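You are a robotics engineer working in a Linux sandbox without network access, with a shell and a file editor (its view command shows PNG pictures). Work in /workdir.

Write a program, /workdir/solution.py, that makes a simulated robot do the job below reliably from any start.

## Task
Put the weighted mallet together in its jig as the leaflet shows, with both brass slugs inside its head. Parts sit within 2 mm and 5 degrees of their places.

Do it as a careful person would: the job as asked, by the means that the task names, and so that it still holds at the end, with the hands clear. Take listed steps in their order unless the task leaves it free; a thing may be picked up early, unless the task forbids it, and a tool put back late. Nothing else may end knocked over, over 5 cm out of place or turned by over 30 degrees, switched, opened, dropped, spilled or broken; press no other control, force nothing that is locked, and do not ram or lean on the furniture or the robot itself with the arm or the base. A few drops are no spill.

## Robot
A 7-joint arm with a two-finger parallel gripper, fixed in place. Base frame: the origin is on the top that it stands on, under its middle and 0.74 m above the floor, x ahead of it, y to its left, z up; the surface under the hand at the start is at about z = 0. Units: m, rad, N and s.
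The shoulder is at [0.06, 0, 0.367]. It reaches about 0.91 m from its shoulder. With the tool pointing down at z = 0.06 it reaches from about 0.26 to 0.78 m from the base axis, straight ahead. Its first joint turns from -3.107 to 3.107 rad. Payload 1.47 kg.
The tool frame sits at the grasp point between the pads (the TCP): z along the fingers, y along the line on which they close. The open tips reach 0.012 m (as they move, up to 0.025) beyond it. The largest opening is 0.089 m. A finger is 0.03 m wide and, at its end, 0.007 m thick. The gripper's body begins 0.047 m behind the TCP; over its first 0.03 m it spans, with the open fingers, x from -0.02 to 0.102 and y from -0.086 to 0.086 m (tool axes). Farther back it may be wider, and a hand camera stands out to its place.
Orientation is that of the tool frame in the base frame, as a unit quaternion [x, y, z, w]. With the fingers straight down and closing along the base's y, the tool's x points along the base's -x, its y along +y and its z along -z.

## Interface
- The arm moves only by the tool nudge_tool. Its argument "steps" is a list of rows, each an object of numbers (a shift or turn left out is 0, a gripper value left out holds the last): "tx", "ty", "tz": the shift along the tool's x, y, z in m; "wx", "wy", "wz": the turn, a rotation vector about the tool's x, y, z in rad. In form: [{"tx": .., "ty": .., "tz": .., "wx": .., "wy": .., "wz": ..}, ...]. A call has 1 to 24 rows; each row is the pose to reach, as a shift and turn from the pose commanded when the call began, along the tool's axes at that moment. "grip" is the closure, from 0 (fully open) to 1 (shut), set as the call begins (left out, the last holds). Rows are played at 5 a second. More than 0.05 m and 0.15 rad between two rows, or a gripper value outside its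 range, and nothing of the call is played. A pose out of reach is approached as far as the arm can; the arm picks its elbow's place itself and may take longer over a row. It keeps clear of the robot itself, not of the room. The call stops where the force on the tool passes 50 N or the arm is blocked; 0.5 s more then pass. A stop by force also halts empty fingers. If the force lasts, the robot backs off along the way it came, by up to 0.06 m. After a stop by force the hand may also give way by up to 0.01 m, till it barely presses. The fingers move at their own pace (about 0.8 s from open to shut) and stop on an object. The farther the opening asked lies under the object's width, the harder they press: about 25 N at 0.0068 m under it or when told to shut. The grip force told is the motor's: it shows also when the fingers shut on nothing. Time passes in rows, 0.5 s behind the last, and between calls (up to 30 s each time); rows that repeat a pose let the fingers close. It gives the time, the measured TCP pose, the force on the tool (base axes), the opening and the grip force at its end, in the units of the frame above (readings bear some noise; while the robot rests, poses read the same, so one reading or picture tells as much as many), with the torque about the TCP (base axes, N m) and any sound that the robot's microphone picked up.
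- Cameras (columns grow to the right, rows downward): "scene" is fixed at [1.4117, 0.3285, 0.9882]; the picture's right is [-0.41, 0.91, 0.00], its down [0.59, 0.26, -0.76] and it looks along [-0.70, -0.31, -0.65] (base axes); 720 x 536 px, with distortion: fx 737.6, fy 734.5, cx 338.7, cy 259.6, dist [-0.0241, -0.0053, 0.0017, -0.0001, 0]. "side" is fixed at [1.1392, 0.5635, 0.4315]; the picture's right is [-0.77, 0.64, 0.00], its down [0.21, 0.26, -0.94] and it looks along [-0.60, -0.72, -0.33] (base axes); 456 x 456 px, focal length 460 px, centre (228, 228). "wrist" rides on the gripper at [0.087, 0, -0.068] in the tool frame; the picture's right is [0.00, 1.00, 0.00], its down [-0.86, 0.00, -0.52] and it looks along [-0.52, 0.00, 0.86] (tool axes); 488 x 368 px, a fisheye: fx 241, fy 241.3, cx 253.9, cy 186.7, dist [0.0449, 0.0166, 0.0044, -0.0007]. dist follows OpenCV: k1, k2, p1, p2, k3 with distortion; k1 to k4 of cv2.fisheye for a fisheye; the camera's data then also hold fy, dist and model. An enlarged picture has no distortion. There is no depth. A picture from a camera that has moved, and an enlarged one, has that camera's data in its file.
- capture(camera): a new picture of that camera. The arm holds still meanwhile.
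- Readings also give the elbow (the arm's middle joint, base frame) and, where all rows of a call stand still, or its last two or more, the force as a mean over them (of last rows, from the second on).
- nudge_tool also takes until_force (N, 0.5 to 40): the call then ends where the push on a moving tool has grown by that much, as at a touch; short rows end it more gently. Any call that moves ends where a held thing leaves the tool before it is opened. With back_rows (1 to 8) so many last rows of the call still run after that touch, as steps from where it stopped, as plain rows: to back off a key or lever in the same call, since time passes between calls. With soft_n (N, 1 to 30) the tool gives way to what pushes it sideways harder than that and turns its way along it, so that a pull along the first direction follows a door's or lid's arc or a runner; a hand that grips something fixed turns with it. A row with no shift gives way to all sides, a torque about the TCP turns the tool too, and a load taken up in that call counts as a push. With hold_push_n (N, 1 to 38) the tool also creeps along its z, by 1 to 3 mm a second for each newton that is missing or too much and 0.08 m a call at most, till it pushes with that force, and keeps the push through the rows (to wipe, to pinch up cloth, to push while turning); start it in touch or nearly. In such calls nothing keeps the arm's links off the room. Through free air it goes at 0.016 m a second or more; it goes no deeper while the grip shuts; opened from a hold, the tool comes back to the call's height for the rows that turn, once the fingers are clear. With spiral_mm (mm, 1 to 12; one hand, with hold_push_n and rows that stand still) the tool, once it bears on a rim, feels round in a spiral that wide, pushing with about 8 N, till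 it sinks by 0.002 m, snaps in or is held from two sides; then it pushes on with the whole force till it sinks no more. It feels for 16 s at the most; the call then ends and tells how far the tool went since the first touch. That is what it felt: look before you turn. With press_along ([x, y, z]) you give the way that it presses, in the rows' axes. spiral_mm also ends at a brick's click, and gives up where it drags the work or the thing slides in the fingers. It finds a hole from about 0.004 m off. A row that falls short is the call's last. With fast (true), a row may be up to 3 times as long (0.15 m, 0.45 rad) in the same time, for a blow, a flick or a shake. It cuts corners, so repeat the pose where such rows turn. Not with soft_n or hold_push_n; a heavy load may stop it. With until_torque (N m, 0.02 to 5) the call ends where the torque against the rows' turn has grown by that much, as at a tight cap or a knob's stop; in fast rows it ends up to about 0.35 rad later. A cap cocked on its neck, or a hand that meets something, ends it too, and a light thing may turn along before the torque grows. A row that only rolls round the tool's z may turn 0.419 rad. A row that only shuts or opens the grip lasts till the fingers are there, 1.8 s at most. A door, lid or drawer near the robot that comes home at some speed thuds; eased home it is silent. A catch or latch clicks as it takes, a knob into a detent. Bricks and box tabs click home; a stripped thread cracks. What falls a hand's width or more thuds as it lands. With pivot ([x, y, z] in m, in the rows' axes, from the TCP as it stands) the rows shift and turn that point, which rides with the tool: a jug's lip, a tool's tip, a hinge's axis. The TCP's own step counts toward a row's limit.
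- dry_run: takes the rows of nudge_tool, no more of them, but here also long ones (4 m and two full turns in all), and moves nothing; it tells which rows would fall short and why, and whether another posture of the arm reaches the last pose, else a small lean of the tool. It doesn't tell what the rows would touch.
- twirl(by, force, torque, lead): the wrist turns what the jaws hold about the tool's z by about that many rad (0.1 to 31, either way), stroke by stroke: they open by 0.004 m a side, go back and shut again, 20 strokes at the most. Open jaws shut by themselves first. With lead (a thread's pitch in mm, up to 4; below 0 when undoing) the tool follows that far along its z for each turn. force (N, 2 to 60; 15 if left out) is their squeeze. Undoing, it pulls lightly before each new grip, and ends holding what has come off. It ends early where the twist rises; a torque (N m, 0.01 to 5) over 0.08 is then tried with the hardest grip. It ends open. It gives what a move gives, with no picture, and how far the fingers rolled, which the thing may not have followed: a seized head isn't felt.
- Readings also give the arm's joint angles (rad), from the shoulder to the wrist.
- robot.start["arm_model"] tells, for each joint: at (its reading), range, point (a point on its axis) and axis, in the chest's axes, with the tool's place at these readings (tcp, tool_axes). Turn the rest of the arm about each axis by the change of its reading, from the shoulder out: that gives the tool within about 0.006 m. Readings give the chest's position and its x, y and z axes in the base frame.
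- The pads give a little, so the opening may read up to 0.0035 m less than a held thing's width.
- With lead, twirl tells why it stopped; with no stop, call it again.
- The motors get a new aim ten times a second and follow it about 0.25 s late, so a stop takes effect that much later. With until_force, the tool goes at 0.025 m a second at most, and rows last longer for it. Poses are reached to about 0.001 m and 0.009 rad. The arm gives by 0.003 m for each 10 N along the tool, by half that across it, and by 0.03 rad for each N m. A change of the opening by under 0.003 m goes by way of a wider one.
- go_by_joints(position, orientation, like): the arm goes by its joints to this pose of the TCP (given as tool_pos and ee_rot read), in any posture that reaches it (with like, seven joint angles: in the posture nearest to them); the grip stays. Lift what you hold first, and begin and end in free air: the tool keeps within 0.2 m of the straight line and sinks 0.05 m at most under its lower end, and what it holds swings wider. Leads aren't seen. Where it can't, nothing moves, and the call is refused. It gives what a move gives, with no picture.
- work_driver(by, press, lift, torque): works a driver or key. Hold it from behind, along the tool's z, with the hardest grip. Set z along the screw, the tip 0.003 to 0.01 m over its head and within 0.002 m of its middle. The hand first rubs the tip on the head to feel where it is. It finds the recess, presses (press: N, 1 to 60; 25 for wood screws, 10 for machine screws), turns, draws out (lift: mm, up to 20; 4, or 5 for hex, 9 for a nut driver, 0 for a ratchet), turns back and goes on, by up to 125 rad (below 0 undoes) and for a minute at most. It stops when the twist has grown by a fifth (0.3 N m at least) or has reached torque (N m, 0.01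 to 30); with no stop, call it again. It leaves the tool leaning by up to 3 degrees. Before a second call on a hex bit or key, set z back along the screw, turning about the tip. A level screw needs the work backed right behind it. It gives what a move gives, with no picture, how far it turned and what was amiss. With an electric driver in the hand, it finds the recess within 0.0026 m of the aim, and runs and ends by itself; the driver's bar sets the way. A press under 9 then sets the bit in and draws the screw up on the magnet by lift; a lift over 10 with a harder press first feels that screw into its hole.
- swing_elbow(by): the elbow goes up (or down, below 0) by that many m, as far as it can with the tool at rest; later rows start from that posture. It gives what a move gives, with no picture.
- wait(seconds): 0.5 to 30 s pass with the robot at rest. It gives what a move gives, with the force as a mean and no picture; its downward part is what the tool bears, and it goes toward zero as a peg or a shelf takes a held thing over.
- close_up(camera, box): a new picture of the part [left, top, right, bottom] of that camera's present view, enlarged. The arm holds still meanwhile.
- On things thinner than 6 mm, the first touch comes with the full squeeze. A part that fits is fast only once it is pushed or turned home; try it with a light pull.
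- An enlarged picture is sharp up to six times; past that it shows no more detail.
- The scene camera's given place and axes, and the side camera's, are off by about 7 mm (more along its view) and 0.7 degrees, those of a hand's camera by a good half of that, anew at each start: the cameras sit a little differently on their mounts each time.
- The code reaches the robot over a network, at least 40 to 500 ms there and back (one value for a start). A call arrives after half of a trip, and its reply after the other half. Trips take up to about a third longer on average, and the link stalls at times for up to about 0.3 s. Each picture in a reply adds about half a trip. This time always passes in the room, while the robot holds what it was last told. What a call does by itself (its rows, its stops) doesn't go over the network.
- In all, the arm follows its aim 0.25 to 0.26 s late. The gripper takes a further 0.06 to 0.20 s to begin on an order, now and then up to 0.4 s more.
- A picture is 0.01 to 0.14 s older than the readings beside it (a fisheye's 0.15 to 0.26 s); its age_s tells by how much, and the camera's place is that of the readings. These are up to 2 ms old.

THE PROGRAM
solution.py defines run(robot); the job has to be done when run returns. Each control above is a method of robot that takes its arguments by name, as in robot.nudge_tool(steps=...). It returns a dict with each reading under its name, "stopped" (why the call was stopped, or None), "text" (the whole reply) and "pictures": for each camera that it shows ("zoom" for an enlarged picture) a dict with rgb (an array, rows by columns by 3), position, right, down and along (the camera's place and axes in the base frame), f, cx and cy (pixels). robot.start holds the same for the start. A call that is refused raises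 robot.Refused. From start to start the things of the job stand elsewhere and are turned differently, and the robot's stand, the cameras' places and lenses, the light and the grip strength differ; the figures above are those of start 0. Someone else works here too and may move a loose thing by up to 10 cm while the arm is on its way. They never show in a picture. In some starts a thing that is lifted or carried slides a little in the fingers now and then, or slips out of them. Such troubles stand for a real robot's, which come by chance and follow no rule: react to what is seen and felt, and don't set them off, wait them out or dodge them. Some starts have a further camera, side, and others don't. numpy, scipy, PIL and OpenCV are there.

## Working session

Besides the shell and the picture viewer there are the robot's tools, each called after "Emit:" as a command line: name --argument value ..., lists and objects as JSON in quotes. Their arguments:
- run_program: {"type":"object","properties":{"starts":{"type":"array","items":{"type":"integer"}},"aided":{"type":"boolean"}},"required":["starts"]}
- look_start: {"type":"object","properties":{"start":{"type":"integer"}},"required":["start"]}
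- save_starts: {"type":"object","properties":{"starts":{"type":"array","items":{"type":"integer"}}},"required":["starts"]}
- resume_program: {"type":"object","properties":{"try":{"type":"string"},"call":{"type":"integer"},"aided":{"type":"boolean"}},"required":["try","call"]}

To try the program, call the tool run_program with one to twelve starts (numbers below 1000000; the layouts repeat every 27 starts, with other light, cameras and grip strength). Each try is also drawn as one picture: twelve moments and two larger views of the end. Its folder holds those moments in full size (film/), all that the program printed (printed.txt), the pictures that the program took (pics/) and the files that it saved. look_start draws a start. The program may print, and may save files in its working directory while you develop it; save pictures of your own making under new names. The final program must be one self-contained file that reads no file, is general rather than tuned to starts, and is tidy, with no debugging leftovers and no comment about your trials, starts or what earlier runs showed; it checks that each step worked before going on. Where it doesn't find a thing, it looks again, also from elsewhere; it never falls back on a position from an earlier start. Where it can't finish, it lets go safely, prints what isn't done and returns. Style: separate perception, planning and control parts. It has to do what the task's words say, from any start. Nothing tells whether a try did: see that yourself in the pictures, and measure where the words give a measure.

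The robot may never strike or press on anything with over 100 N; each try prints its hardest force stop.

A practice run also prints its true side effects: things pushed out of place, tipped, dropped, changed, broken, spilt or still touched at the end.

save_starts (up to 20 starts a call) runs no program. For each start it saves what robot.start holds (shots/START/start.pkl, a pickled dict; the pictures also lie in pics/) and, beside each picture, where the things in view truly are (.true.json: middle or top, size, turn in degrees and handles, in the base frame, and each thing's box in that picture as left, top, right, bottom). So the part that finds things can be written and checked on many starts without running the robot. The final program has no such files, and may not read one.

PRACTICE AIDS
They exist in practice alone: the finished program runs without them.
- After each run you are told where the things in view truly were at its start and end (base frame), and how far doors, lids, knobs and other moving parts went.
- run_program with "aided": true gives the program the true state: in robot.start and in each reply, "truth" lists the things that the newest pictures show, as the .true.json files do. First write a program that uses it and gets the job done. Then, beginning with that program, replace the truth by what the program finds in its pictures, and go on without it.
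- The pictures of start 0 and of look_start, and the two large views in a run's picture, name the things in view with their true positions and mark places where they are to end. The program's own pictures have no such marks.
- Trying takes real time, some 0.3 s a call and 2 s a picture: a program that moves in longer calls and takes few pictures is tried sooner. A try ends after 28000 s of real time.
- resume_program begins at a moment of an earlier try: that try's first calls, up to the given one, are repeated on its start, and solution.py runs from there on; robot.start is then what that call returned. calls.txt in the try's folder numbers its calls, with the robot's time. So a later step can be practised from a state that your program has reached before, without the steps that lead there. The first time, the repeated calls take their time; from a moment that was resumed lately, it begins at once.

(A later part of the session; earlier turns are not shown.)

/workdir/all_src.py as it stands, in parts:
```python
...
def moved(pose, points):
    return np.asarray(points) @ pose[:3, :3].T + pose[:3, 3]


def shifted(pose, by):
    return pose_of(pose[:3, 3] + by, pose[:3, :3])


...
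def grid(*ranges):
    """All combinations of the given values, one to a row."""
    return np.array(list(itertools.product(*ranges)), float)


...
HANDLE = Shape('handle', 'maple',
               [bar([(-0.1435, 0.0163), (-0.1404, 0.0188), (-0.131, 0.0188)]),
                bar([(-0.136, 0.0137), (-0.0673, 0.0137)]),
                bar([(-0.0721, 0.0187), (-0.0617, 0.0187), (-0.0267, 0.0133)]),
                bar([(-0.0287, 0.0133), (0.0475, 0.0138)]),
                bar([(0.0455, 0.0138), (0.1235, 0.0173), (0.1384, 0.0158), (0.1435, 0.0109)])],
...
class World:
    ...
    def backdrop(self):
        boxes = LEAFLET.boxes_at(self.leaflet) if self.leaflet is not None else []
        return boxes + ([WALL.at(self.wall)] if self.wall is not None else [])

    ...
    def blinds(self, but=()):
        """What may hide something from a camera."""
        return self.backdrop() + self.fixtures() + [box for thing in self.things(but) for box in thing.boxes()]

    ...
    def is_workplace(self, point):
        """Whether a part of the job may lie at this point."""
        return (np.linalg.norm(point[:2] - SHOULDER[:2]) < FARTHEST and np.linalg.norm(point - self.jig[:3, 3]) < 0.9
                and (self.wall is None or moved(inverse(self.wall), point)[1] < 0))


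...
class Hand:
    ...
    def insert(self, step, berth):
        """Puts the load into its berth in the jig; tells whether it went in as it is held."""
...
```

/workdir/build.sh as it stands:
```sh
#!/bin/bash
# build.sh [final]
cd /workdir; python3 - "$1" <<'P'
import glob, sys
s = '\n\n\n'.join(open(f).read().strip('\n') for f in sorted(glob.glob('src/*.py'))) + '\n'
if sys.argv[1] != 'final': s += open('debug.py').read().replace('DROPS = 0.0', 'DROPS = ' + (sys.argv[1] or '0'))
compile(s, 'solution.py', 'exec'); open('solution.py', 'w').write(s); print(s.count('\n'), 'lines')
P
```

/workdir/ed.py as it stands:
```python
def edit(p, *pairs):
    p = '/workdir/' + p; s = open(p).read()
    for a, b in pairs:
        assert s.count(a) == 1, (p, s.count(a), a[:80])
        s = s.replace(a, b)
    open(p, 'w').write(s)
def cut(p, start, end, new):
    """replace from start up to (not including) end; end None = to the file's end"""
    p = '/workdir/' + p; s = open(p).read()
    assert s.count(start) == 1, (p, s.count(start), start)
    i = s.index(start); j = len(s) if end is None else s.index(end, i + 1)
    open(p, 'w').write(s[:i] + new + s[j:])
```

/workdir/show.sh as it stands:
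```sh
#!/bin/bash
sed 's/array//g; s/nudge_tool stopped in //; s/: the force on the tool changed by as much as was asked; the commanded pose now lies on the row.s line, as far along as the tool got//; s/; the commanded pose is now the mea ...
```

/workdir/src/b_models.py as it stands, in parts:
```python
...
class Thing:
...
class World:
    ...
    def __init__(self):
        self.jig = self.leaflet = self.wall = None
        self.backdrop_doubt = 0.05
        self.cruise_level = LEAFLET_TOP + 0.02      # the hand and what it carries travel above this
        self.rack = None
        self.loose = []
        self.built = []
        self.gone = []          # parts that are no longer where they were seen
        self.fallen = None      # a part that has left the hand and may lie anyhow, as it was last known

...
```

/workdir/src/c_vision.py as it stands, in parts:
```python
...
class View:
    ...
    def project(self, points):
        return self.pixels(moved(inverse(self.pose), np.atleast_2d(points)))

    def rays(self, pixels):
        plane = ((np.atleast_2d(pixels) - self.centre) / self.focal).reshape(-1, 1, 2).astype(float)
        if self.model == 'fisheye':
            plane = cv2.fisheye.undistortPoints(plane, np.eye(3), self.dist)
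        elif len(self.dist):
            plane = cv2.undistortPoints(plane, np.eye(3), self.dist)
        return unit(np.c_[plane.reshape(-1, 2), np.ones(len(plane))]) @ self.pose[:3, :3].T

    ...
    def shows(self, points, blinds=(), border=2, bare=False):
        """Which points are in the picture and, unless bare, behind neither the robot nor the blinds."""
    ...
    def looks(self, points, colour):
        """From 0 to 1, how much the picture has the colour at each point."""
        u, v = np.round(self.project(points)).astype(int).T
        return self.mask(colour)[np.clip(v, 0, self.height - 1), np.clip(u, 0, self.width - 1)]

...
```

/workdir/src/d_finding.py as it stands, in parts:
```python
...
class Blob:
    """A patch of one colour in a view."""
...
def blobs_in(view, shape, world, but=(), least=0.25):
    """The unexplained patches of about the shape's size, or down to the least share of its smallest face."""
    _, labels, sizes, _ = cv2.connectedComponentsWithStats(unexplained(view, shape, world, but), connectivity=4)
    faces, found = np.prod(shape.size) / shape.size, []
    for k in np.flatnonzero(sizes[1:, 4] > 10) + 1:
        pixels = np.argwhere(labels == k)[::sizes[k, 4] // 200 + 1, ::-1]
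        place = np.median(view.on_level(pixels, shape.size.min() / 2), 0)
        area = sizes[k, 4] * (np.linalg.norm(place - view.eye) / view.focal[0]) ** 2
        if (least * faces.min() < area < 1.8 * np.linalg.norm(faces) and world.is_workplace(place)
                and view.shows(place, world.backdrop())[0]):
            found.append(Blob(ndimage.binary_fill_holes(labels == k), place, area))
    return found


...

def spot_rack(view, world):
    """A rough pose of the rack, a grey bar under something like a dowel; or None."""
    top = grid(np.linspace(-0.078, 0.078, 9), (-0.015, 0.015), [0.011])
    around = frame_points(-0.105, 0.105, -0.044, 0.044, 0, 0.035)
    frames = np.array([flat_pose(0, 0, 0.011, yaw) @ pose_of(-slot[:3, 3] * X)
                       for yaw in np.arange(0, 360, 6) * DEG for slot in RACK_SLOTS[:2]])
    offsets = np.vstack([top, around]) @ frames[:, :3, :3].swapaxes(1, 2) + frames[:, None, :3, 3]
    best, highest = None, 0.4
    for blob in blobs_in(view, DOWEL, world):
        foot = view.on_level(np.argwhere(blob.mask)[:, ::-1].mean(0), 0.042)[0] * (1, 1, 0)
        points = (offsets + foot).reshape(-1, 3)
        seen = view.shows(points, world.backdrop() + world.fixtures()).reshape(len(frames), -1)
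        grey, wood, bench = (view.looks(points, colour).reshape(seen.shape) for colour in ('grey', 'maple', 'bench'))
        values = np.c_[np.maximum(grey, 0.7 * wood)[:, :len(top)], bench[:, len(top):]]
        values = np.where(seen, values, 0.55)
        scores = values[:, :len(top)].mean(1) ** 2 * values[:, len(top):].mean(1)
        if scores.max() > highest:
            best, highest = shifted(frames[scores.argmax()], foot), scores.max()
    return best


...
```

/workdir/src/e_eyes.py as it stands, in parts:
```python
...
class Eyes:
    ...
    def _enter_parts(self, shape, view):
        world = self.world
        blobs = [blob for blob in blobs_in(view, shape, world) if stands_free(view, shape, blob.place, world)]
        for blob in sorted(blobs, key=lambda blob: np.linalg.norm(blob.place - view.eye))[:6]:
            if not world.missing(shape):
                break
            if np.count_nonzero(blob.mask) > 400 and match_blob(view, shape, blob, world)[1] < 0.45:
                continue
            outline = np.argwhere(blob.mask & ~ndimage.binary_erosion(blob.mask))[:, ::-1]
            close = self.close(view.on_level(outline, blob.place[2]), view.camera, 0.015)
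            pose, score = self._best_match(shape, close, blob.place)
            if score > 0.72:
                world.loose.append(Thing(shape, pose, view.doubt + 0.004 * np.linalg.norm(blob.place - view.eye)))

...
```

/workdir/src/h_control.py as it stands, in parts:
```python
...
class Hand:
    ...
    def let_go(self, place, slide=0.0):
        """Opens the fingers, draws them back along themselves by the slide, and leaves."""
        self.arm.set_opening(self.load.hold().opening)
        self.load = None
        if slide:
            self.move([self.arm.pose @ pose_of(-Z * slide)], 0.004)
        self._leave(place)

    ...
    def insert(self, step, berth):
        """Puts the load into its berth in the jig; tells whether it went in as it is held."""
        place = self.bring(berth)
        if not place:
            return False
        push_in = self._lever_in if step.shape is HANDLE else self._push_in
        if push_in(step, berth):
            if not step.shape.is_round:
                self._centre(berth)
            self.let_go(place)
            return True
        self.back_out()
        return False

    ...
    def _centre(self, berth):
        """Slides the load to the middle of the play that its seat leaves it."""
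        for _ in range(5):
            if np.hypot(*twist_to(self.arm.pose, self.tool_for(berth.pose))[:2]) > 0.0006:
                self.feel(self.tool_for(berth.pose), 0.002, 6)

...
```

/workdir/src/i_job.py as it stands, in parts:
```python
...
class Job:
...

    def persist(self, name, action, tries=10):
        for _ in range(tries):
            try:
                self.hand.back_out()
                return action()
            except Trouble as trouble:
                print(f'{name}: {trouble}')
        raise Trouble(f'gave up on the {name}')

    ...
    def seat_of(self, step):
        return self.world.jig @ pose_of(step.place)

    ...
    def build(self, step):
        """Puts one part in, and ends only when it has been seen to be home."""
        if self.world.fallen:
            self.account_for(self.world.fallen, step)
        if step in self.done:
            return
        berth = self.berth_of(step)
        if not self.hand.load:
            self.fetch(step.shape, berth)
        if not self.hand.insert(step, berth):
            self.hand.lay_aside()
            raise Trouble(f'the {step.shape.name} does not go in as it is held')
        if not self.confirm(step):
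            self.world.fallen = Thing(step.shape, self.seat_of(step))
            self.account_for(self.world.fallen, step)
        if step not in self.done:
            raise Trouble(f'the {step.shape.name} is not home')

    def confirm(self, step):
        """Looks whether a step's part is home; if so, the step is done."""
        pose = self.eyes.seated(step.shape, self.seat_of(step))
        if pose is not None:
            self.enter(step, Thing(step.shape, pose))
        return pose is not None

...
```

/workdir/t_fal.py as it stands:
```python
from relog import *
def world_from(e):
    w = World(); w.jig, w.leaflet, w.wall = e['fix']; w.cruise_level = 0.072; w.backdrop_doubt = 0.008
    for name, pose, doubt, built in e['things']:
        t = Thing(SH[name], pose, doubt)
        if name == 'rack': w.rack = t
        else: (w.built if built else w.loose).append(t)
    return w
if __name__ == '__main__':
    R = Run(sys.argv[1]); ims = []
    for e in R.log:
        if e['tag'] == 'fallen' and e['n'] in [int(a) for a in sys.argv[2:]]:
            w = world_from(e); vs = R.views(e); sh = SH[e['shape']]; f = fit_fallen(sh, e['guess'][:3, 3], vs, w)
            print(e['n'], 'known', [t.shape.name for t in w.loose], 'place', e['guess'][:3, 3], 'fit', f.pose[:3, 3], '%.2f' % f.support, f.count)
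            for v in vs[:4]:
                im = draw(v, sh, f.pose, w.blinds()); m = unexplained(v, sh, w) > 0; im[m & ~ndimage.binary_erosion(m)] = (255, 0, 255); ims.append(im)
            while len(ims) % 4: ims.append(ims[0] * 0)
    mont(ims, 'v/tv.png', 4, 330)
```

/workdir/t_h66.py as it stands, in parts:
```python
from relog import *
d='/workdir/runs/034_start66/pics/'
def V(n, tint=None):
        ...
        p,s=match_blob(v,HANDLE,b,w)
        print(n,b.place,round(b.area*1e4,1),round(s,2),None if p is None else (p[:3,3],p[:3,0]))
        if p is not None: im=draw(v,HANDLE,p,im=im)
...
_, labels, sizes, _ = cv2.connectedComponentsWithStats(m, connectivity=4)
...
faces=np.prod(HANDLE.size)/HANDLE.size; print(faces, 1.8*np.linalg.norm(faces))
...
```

```bash
cd /workdir && cat > /tmp/e1.py <<'P'
import sys; sys.path.insert(0,'/workdir')
from ed import edit
edit('src/c_vision.py', ('''    def rays(self, pixels):
''','''    def scale_at(self, point):
        """Pixels to the metre at this point, across the line of sight."""
        across = np.linalg.svd([point - self.eye])[2][1:] / 1000
        return np.sqrt(abs(np.linalg.det(self.project(point + across) - self.project(point)))) * 1000

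    def rays(self, pixels):
'''))
edit('src/d_finding.py', ('''        area = sizes[k, 4] * (np.linalg.norm(place - view.eye) / view.focal[0]) ** 2
        if (least * faces.min() < area < 1.8 * np.linalg.norm(faces) and world.is_workplace(place)
                and view.shows(place, world.backdrop())[0]):
            found.append(Blob(ndimage.binary_fill_holes(labels == k), place, area))
''','''        if world.is_workplace(place) and view.shows(place, world.backdrop())[0]:
            area = sizes[k, 4] / view.scale_at(place) ** 2
            if least * faces.min() < area < 1.8 * np.linalg.norm(faces):
                found.append(Blob(ndimage.binary_fill_holes(labels == k), place, area))
'''),
('''def spot_rack(view, world):
''','''def shows_end(view, pose, blinds):
    """Whether the wood is seen to end where a handle at this pose does; that of the bench's edge runs on."""
    rows = [moved(pose, grid([side * (HANDLE.size[0] / 2 + 0.009)], (-0.005, 0, 0.005), [level]))
            for side in (-1, 1) for level in (-0.008, 0.008)]
    return any(view.shows(row, blinds).all() and view.looks(row, 'maple').mean() < 0.3 for row in rows)


def spot_rack(view, world):
'''))
edit('src/e_eyes.py', ('''            if score > 0.72:
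''','''            if score > 0.72 and (shape is not HANDLE or shows_end(close, pose, world.blinds())):
'''))
P
python3 /tmp/e1.py; sed -i 's/None if p is None else (p\[:3,3\],p\[:3,0\]))/None if p is None else (p[:3,3],p[:3,0],shows_end(v,p,[])))/' t_h66.py; python3 t_h66.py | grep array; cat t_find.py; sed -n 240,275p src/c_vision.py; sed -n 285,312p src/d_finding.py
```

```text
005_wrist [0.3455 0.5448 0.012 ] 100.7 0.87 (array([0.3452, 0.5528, 0.012 ]), array([-0.0298,  0.9996, -0.    ]), True)
005_wrist [ 0.5212 -0.471   0.012 ] 77.1 0.55 (array([ 0.5222, -0.462 ,  0.012 ]), array([0.9998, 0.0188, 0.    ]), True)
012_zoom [0.3448 0.5872 0.012 ] 87.1 0.88 (array([0.3456, 0.552 , 0.012 ]), array([-0.0282,  0.9996, -0.    ]), True)
014_zoom [ 0.5256 -0.4788  0.012 ] 72.2 0.51 (array([ 0.5025, -0.4861,  0.012 ]), array([ 1.    , -0.0054,  0.    ]), True)
015_zoom [ 0.7535 -0.3536  0.012 ] 10.7 0.93 (array([ 0.7541, -0.346 ,  0.0188]), array([ 0.152 , -0.9884,  0.    ]), False)
015_zoom [ 0.5466 -0.4763  0.012 ] 60.4 0.54 (array([ 0.523 , -0.4857,  0.012 ]), array([-1.    , -0.0097,  0.    ]), True)
015_zoom [ 0.6924 -0.577   0.012 ] 15.8 0.41 (array([ 0.6973, -0.5877,  0.0188]), array([-0.002,  1.   , -0.   ]), True)
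400_side [-0.0632 -0.6646  0.012 ] 34.9 0.78 (array([-0.0655, -0.7165,  0.012 ]), array([ 0.0049,  1.    , -0.    ]), False)
400_side [-0.1178  0.4334  0.012 ] 100.0 0.45 (array([-0.122 ,  0.3748,  0.012 ]), array([-0.0084,  1.    ,  0.    ]), False)
400_side [0.3548 0.5749 0.012 ] 96.9 0.91 (array([0.3468, 0.5522, 0.0188]), array([-0.0378,  0.9993, -0.    ]), True)
400_side [0.195  0.7794 0.012 ] 58.6 0.86 (array([0.2048, 0.7839, 0.012 ]), array([-1.    ,  0.0084,  0.    ]), False)
401_zoom [0.3506 0.6155 0.012 ] 59.6 0.98 (array([0.3536, 0.549 , 0.012 ]), array([-0.0375,  0.9993,  0.    ]), True)
401_zoom [0.1964 0.7801 0.012 ] 56.8 0.75 (array([0.1969, 0.7841, 0.012 ]), array([0.9999, 0.0157, 0.    ]), False)
from dev import *
class R:
    def __init__(s, st): s.start = st
ims = []
for s in map(int, sys.argv[1:]) if len(sys.argv) > 1 else range(20):
    st = load(s); J = Job(R(st)); t0 = time.time(); E, W = J.eyes, J.world
    ok = E.spot_jig(E.overviews); t1 = time.time(); pl = E.spot_backdrop(E.overviews); t2 = time.time()
    lt = [t for f in glob.glob(f'shots/{s}/pics/*.true.json') for t in json.load(open(f))['things'] if 'leaflet' in t['name']]
    le = (np.round((W.leaflet[:2,3]-lt[0]['centre'][:2])*1e3), round((yaw_of(W.leaflet)/DEG-lt[0]['yaw']+180)%360-180,1)) if lt else None
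    a = inverse(W.jig) @ W.wall if W.wall is not None else np.eye(4)
    print(s, ok, pl, le, 'wall %.3f %.0f' % (np.linalg.norm(a[:2,3]), yaw_of(a)/DEG), 't %.1f %.1f' % (t1-t0, t2-t1))
def fit_outline(shape, guess, views, spread, axes=np.eye(3), blinds=(), reach=0.006):
    """The pose at which the shape's outline lies on the edges in the views.

    spread tells how far the pose may be from the guess, as shifts along and turns about the
    given axes; reach is how far from the guessed outline the first search for edges goes.
    """
    both = np.kron(np.eye(2), axes)
    prior = both @ np.diag(1 / np.square(spread)) @ both.T
    fit = Fit(guess)
    for share in (1, 1, 0.6, 0.4, 0.25, 0.12, 0, 0):
        rows, misses, noises, count = [], [], [], 0
        for view in views:
            outline = outline_of(shape, fit.pose, view, blinds)
            count += len(outline.points)
            if not len(outline.points):
                continue
            per_metre = view.focal[0] / np.linalg.norm(fit.pose[:3, 3] - view.eye)
            haze = max(shape.haze * per_metre, 0.6)
            window = int(np.clip(share * reach * per_metre, 1 + 2 * haze, 70))
            offsets, found = find_edges(view, outline, shape.colour, window)
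            points = moved(fit.pose, outline.points[found])
            pull = np.column_stack([((view.project(points + 1e-5 * axis) - outline.pixels[found])
                                     * outline.normals[found]).sum(1) / 1e-5 for axis in np.eye(3)])
            rows.append(np.c_[pull, np.cross(points - fit.pose[:3, 3], pull)])
            misses.append(offsets[found])
            noises.append(np.tile([haze, max(0.3 * window, 1.3 * haze), haze * np.sqrt(max(found.sum() / 25, 1))],
                                  (found.sum(), 1)))
        if sum(map(len, misses)) < 6:
            return Fit(guess, 0.0, count)
        rows, misses, (hazes, scales, sizes) = np.vstack(rows), np.concatenate(misses), np.vstack(noises).T
        step, weights = np.zeros(6), 1 / (1 + (misses / scales / 3) ** 2)
        for _ in range(5):
            weighted = rows.T * weights / sizes ** 2
            step = np.linalg.solve(weighted @ rows + prior, weighted @ misses - prior @ twist_to(guess, fit.pose))
            weights = 1 / (1 + ((misses - rows @ step) / scales) ** 2) ** 1.5
        support = np.sum(np.abs(misses - rows @ step) < 2.5 * hazes) / count
def is_slug_flush(seat, view, world):
    """Whether there is brass in the core's hole and none beside it, as there would be if it stood out."""
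    dowels = [box.grown(0.0015) for thing in world.built if thing.shape is DOWEL for box in thing.boxes()]
    top = moved(seat, np.vstack([circle(radius, 0.0115) for radius in (0.003, 0.0055, 0.0075)]))
    beside = moved(seat, circle(0.012, 0.0125, 48))
    top, beside = (view.looks(points, colour)[view.shows(points, dowels)]
                   for points, colour in ((top, 'gleaming'), (beside, 'brass')))
    return len(top) > 14 and np.mean(top > 0.4) > 0.7 and np.sum(beside > 0.5) < 6


def is_home(shape, pose, seat):
    """Whether a part sits at its seat. Its neighbours hold each part sideways, all but the handle's far end."""
    miss = inverse(seat) @ shape.nearest_turn(pose, seat)
    aside, high = {HANDLE: (0.0016, 0.002), DOWEL: (0.0025, 0.0025)}.get(shape, (0.003, 0.0018))
    return np.hypot(*miss[:2, 3]) < aside and abs(miss[2, 3]) < high and gap(np.eye(4), miss)[1] < 4 * DEG


class Evidence:
    """What a view shows of a part whose pose is not known: where its colour is, and rays that must meet it."""

    def __init__(self, view, shape, place, radius, world):
        self.view, self.shape, self.blinds = view, shape, world.blinds()
        own = ndimage.binary_fill_holes(view.mask(colour_in(view, shape)) > 0.45)
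        pixel_size = np.linalg.norm(place - view.eye) / view.focal[0]
        self.away = ndimage.distance_transform_edt(~own) * pixel_size
        _, labels, sizes, _ = cv2.connectedComponentsWithStats(unexplained(view, shape, world))
        is_small = np.hypot(sizes[:, 2], sizes[:, 3]) * pixel_size < 1.3 * np.linalg.norm(shape.size) + 0.01
        pixels = np.argwhere((labels > 0) & is_small[labels])[:, ::-1]
```

```bash
cd /workdir && python3 - <<'P'
from ed import edit
edit('src/d_finding.py', ("pixel_size = np.linalg.norm(place - view.eye) / view.focal[0]", "pixel_size = 1 / view.scale_at(place)"))
P
./show.sh 034_start16 200 | awk '$1>=195 && $1<=300'; sed -n 208,222p runs/034_start16/calls.txt; echo; ./show.sh 034_start65 220 | awk '$1>=330 && $1<=420'; echo;  ./show.sh 034_start61 260 | grep -E 'REFUSED|!!'; head -30 t_fal2.py
```

```text
199 285s take core True tilt 30 w 48.0 cost 1.0 
203 291s held sup 1.00 n 141 0.6 -0. -0.9 0.3 e 0.7 0.5 0.5
206 292s held sup 0.93 n 147 -0. -0.2 0.1 -1.1 e -0.2 -0.2 -0. 
210 300s held sup 0.93 n 136 0.2 -0.2 -0.1 4.2 e 0.1 0.7 0.4
214 304s release at 0.1 39.2 40.4 F 2.7 1.8 9.4
216 308s !! left core: the arm fell short of its aim
222 313s suspects wrist core 0.45 -0.277
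235 328s fallen core True sup 0.72 n 622 jig 0.4 38.9 40.5 tilt 1 e -0.1 0.6 0.5 true tilt 0 cpu 3.4
239 337s scan wrist cpu 0.1 +core0.47 -0.263 e-0.1 0.6 0.5
240 337s measure True sup 0.89 n 291 e -0.1 0. 0.5
246 346s take core True tilt 1 w 47.9 cost 0.3 
249 348s held sup 0.97 n 301 -0.2 -0.6 0. -4. e -0.3 0.7 0. 
252 350s held sup 0.97 n 302 -0.4 0.1 0.5 -0.8 e 0. 0.3 0. 
256 357s held sup 0.88 n 194 0.2 0. 0.1 -3.3 e -0.1 0.6 -0.1
257 358s release at 0.1 39. 39.8 F -0.2 -1.2 3.3
260 362s seated core True sup 0.91 n 299 0.8 0. 0.1 -0.4 0.9 8.3
265 374s measure True sup 0.72 n 113 e -0.2 -0.1 -0.5
271 384s take slug True tilt 20 w 18.1 cost 0.6 
277 392s release at -0. -37. 52.4 F -0.1 0.5 -1.2
280 394s seated slug False
285 399s seated slug False
286 399s seated slug False
290 404s seated slug True
295 415s measure True sup 0.74 n 113 e 0.6 0.1 -0.5
208 299.0 s nudge_tool
209 299.7 s nudge_tool
210 299.8 s close_up
211 300.9 s nudge_tool
212 301.9 s nudge_tool
213 302.9 s nudge_tool
214 303.8 s nudge_tool
215 305.8 s nudge_tool
216 307.6 s nudge_tool
217 308.6 s nudge_tool
218 310.4 s go_by_joints
219 311.4 s wait
220 312.6 s nudge_tool
221 312.6 s capture
222 313.4 s close_up

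330 450s release at -1.2 39. 52.7 F 1.1 -1.4 -0.8
333 453s seated slug True
338 458s suspects wrist handle 0.144 -0.283 0.218 -0.356 0.237 -0.376
350 472s fallen handle False sup 0.23 n 183 jig -201.2 -323.1 54.9 tilt 19 e -424.3 -179.1 42.9 true tilt 0 cpu 6.9
357 490s fallen handle False sup 0.28 n 262 jig -200.5 -322.9 55.8 tilt 21 e -423.7 -179.4 43.8 true tilt 0 cpu 8.3
369 511s fallen handle False sup 0.13 n 196 jig 61.2 -298.9 186. tilt 31 e -222. -347.8 174. true tilt 0 cpu 6.3
373 522s fallen handle False sup 0.10 n 259 jig 23.6 -257.4 165.4 tilt 86 e -219.1 -291.9 153.4 true tilt 0 cpu 8.3
378 538s scan wrist cpu 0.9 +cheek0.211 0.091 e 0.8 0.8 -0. 
378 538s suspects wrist handle 0.368 0.101 0.472 -0.003
391 554s fallen handle True sup 0.81 n 278 jig -27.9 103.8 12. tilt 0 e 0.4 -0.4 0. true tilt 0 cpu 7.0
395 569s scan wrist cpu 0.1 +handle0.446 0.019 e 0.4 -0.4 0. 
396 569s measure True sup 0.85 n 262 e -0.6 -0.1 0. 
396 569s take handle False tilt 0 w 41.4 cost 1.0 
401 577s measure True sup 0.74 n 269 e -0.5 -0.2 0. 
407 587s take handle True tilt 10 w 27.6 cost 0.7 
411 590s held sup 0.88 n 211 -0.5 -0.4 -0.6 -3.7 e -0.3 -0.3 0. 
415 592s held sup 0.88 n 214 -0.3 -0.1 0.9 7.4 e -0.9 -0.4 -0.6
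417 596s stop row 13 F -0.4 0.3 -1.9
420 615s held sup 0.89 n 191 0.4 0.3 -2.9 -17.5 e 0.3 -1. 0.6

55 78s !! lower cheek: the cheek has left the fingers
288 402s !! left slug: the slug has left the fingers
304 420s REFUSED go_by_joints it found no way there; nothing moved -0.021 -0.229 0.372 -1.615 -0.581 -0.338 2.386 -0.006 1.602 0.58 -0.332 0.928 0.061 0.158 from 0.198 -0.32 0.165 -0.864 0.145 -0.337 2.361 0.134 0.993 0.091
306 423s REFUSED go_by_joints it found no way there; nothing moved -0.021 -0.229 0.372 -1.615 -0.581 -0.338 2.386 -0.006 1.602 0.58 -0.332 0.928 0.061 0.158 from 0.081 -0.312 0.279 -1.211 -0.22 -0.36 2.375 0.056 1.293 0.346
308 424s REFUSED go_by_joints it found no way there; nothing moved -0.021 -0.229 0.372 -1.615 -0.581 -0.338 2.386 -0.006 1.602 0.58 -0.332 0.928 0.061 0.158 from 0.025 -0.28 0.329 -1.391 -0.405 -0.372 2.382 0.023 1.445 0.471
310 425s REFUSED go_by_joints it found no way there; nothing moved -0.021 -0.229 0.372 -1.615 -0.581 -0.338 2.386 -0.006 1.602 0.58 -0.332 0.928 0.061 0.158 from 0.0 -0.256 0.351 -1.456 -0.503 -0.396 2.386 -0.005 1.524 0.539
441 651s !! The mallet is put together.
from t_fal import *
for d in sorted(glob.glob(f'runs/{sys.argv[1]}_start*')):
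    log = pickle.load(open(d + '/log.pkl', 'rb'))
    if not any(e['tag'] == 'fallen' for e in log): continue
    R = Run(d[5:])
    for e in R.log:
        if e['tag'] != 'fallen': continue
        w = world_from(e); vs = R.views(e); sh = SH[e['shape']]; place = e['guess'][:3, 3]
        ts = [t for t in e['truth'] if t['name'].endswith(sh.name) and min([np.linalg.norm(t['centre'] - o.position) for o in w.loose + w.built] + [1]) > 0.006]
        if not ts: continue
        t = min(ts, key=lambda t: np.linalg.norm(t['centre'] - place)); off = np.linalg.norm((t['centre'] - place)[:2])
        if off > 0.04 + sh.size.max() / 4: continue
        f = fit_fallen(sh, place, vs, w)
        print(d[5:], e['n'], sh.name, len(vs), 'off %.0f' % (off * 1e3), 'old err %.1f' % (np.linalg.norm(e['pose'][:3, 3] - t['centre']) * 1e3), 'new err %.1f sup %.2f n %d low %.1f' % (np.linalg.norm(f.pose[:3, 3] - t['centre']) * 1e3, f.support, f.count, sh.lowest(f.pose) * 1e3))
```

```bash
cd /workdir && python3 - <<'P'
from ed import edit
edit('src/h_control.py', ('''                self._centre(berth)
            self.let_go(place)
''','''                self._centre(berth)
            self.world.fallen = Thing(step.shape, shifted(berth.pose, -Z * step.drop))
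            self.let_go(place)
'''))
edit('src/i_job.py', ('''        if not self.confirm(step):
            self.world.fallen = Thing(step.shape, self.seat_of(step))
            self.account_for''','''        if not self.confirm(step):
            self.account_for'''), ('tries=10', 'tries=14'))
edit('src/b_models.py', ("self.fallen = None      # a part that has left the hand and may lie anyhow, as it was last known",
 "self.fallen = None      # a part that has left the hand and has not been seen since, as it was last known"))
P
grep -n "fallen" src/[bfgh]*.py debug.py | cut -c1-170; time python3 t_fal2.py 034
```

```text
src/b_models.py:202:        self.fallen = None      # a part that has left the hand and has not been seen since, as it was last known
src/h_control.py:156:            self.world.fallen, self.load = Thing(shape, self.arm.pose @ self.load.pose), None
src/h_control.py:279:        self.world.fallen, self.load = thing, None
src/h_control.py:291:            self.world.fallen = Thing(step.shape, shifted(berth.pose, -Z * step.drop))
debug.py:78:def _fallen(r, eyes, shape, place, views):
debug.py:81:        _S['fit', shape.name] = (_S['ff'], pose_of(place), views); _keep('fallen', shape)
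debug.py:85:    P('  fallen', shape.name, r is not None, 'sup %.2f n %d' % (f.support, f.count), 'jig', (inverse(w.jig) @ f.pose)[:3, 3] * 1e3, 'tilt %.0f' % (np.arccos(a
debug.py:94:_wrap(globals(), 'fit_fallen', lambda r, *a: _S.update(ff=r)); _wrap(Eyes, 'fallen', _fallen)
034_start16 235 core 3 off 24 old err 0.8 new err 0.7 sup 0.72 n 622 low 28.1
034_start32 148 dowel 3 off 28 old err 0.7 new err 0.7 sup 0.92 n 197 low 28.6
034_start32 356 slug 3 off 2 old err 0.7 new err 0.7 sup 0.80 n 177 low 0.0
034_start55 139 dowel 3 off 3 old err 23.7 new err 25.0 sup 0.29 n 217 low 30.1
034_start55 144 dowel 4 off 3 old err 21.7 new err 21.7 sup 0.27 n 289 low 21.3
034_start57 84 cheek 3 off 8 old err 1.2 new err 1.2 sup 0.99 n 555 low -0.0
034_start61 74 cheek 3 off 10 old err 1.0 new err 1.0 sup 0.95 n 594 low -0.0
034_start61 315 slug 3 off 3 old err 0.9 new err 0.9 sup 0.96 n 122 low 0.0
034_start62 278 slug 3 off 4 old err 0.9 new err 0.9 sup 0.88 n 172 low -0.0
034_start65 88 cheek 3 off 5 old err 0.4 new err 0.4 sup 0.98 n 626 low 12.2
034_start65 263 core 3 off 1 old err 0.8 new err 0.8 sup 0.95 n 737 low -0.0
034_start66 286 slug 3 off 0 old err 0.8 new err 0.8 sup 0.98 n 165 low 0.0
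034_start66 426 handle 3 off 19 old err 53.1 new err 53.1 sup 0.31 n 298 low -3.1
034_start66 431 handle 4 off 19 old err 0.4 new err 0.4 sup 0.96 n 429 low 0.0
real	0m56.240s
user	1m12.769s
sys	0m2.224s
```

```bash
cd /workdir && ./show.sh 034_start55 200 | awk '$1>=105 && $1<=185'; ./show.sh 034_start32 200 | awk '$1>=120 && $1<=180'
```

```text
110 183s stop row 10 F -0.4 0.2 -0.6
114 191s release at 18.2 -38.4 40. F -0.2 -0.4 0.9
117 194s seated dowel True sup 1.00 n 79 -0.6 0.3 0.8 4. -6.5 0. 
122 201s measure False sup 0.40 n 70 e 6.2 7.7 0. 
122 201s take dowel False tilt 0 w 23.2 cost 0.2 
127 208s scan wrist cpu 0.8 -dowel -dowel -rack
127 208s suspects wrist dowel 0.196 0.378 -0.126 0.214
139 226s fallen dowel False sup 0.34 n 214 jig 300.9 -160.8 41.8 tilt 69 e -18.7 -7.3 8.8 true tilt 0 cpu 3.6
144 240s fallen dowel False sup 0.27 n 289 jig 301.9 -160.5 38.6 tilt 61 e 19.3 8.4 5.6 true tilt 0 cpu 4.4
157 275s scan wrist cpu 0.6 +dowel0.199 0.379 e-0.1 0.8 -0. +dowel0.238 0.394 e 0.1 0.1 -0. +rack0.258 0.403 e 1.3 1.5 -0. 
157 275s suspects wrist dowel 
162 282s measure True sup 0.99 n 72 e -0. -0.1 -0. 
168 295s take dowel True tilt 0 w 10.1 cost 0.2 
174 304s stop row 10 F -0.6 -0.1 0.3
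178 312s release at -20.3 38. 39.6 F 2.3 -1. 2.3
181 316s seated dowel True sup 0.97 n 80 -0.3 0.2 1. 2.2 -5.5 -0. 
120 155s seated dowel False sup 0.00 n 82 0. 0. 0. 0. 0. 0.
121 155s seated dowel False sup 0.20 n 93 -0.1 0. 5.9 2.5 214.2 0. 
125 160s seated dowel False sup 0.00 n 81 0. 0. 0. 0. 0. 0.
126 160s seated dowel False sup 0.00 n 81 0. 0. 0. 0. 0. 0.
127 160s seated dowel False sup 0.00 n 84 0. 0. 0. 0. 0. 0.
131 165s seated dowel False sup 0.18 n 57 -1.9 0.5 -13.4 -20.6 -69.7 -0. 
132 165s seated dowel False sup 0.00 n 83 0. 0. 0. 0. 0. 0.
133 165s seated dowel False sup 0.00 n 82 0. 0. 0. 0. 0. 0.
136 169s suspects wrist dowel 0.415 0.295
148 181s fallen dowel True sup 0.92 n 197 jig -0.1 -42.8 33.6 tilt 90 e 0.4 -0. 0.6 true tilt 90 cpu 3.5
152 189s scan wrist cpu 0.1 +dowel0.42 0.268LYING e 0.4 -0. 0.6
153 189s measure True sup 1.00 n 111 e 0. 0.1 0.6
159 198s take dowel True tilt 20 w 9.9 cost 0.7 
166 210s release at 17.7 -39. 40.2 F -2.3 -0.5 2.9
169 214s seated dowel True sup 1.00 n 57 0.5 1.3 -0.1 -9.5 -4.6 0. 
175 222s measure False sup 0.97 n 71 e -0.1 -0.8 -0. 
175 222s take dowel False tilt 0 w 23.4 cost 0.3 
180 227s scan wrist cpu 0.6 +dowel0.086 0.416 e 0.2 0.6 -0. +dowel0.128 0.415 e 0.2 0.5 -0. +rack0.15 0.415 e 0.6 0.3 -0. -dowel -dowel -rack
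180 227s suspects wrist dowel 
```

```bash
cd /workdir && ./build.sh final && python3 lint.py && ./build.sh 0
```

```text
2468 lines
unused: []
undefined: []
2600 lines
```

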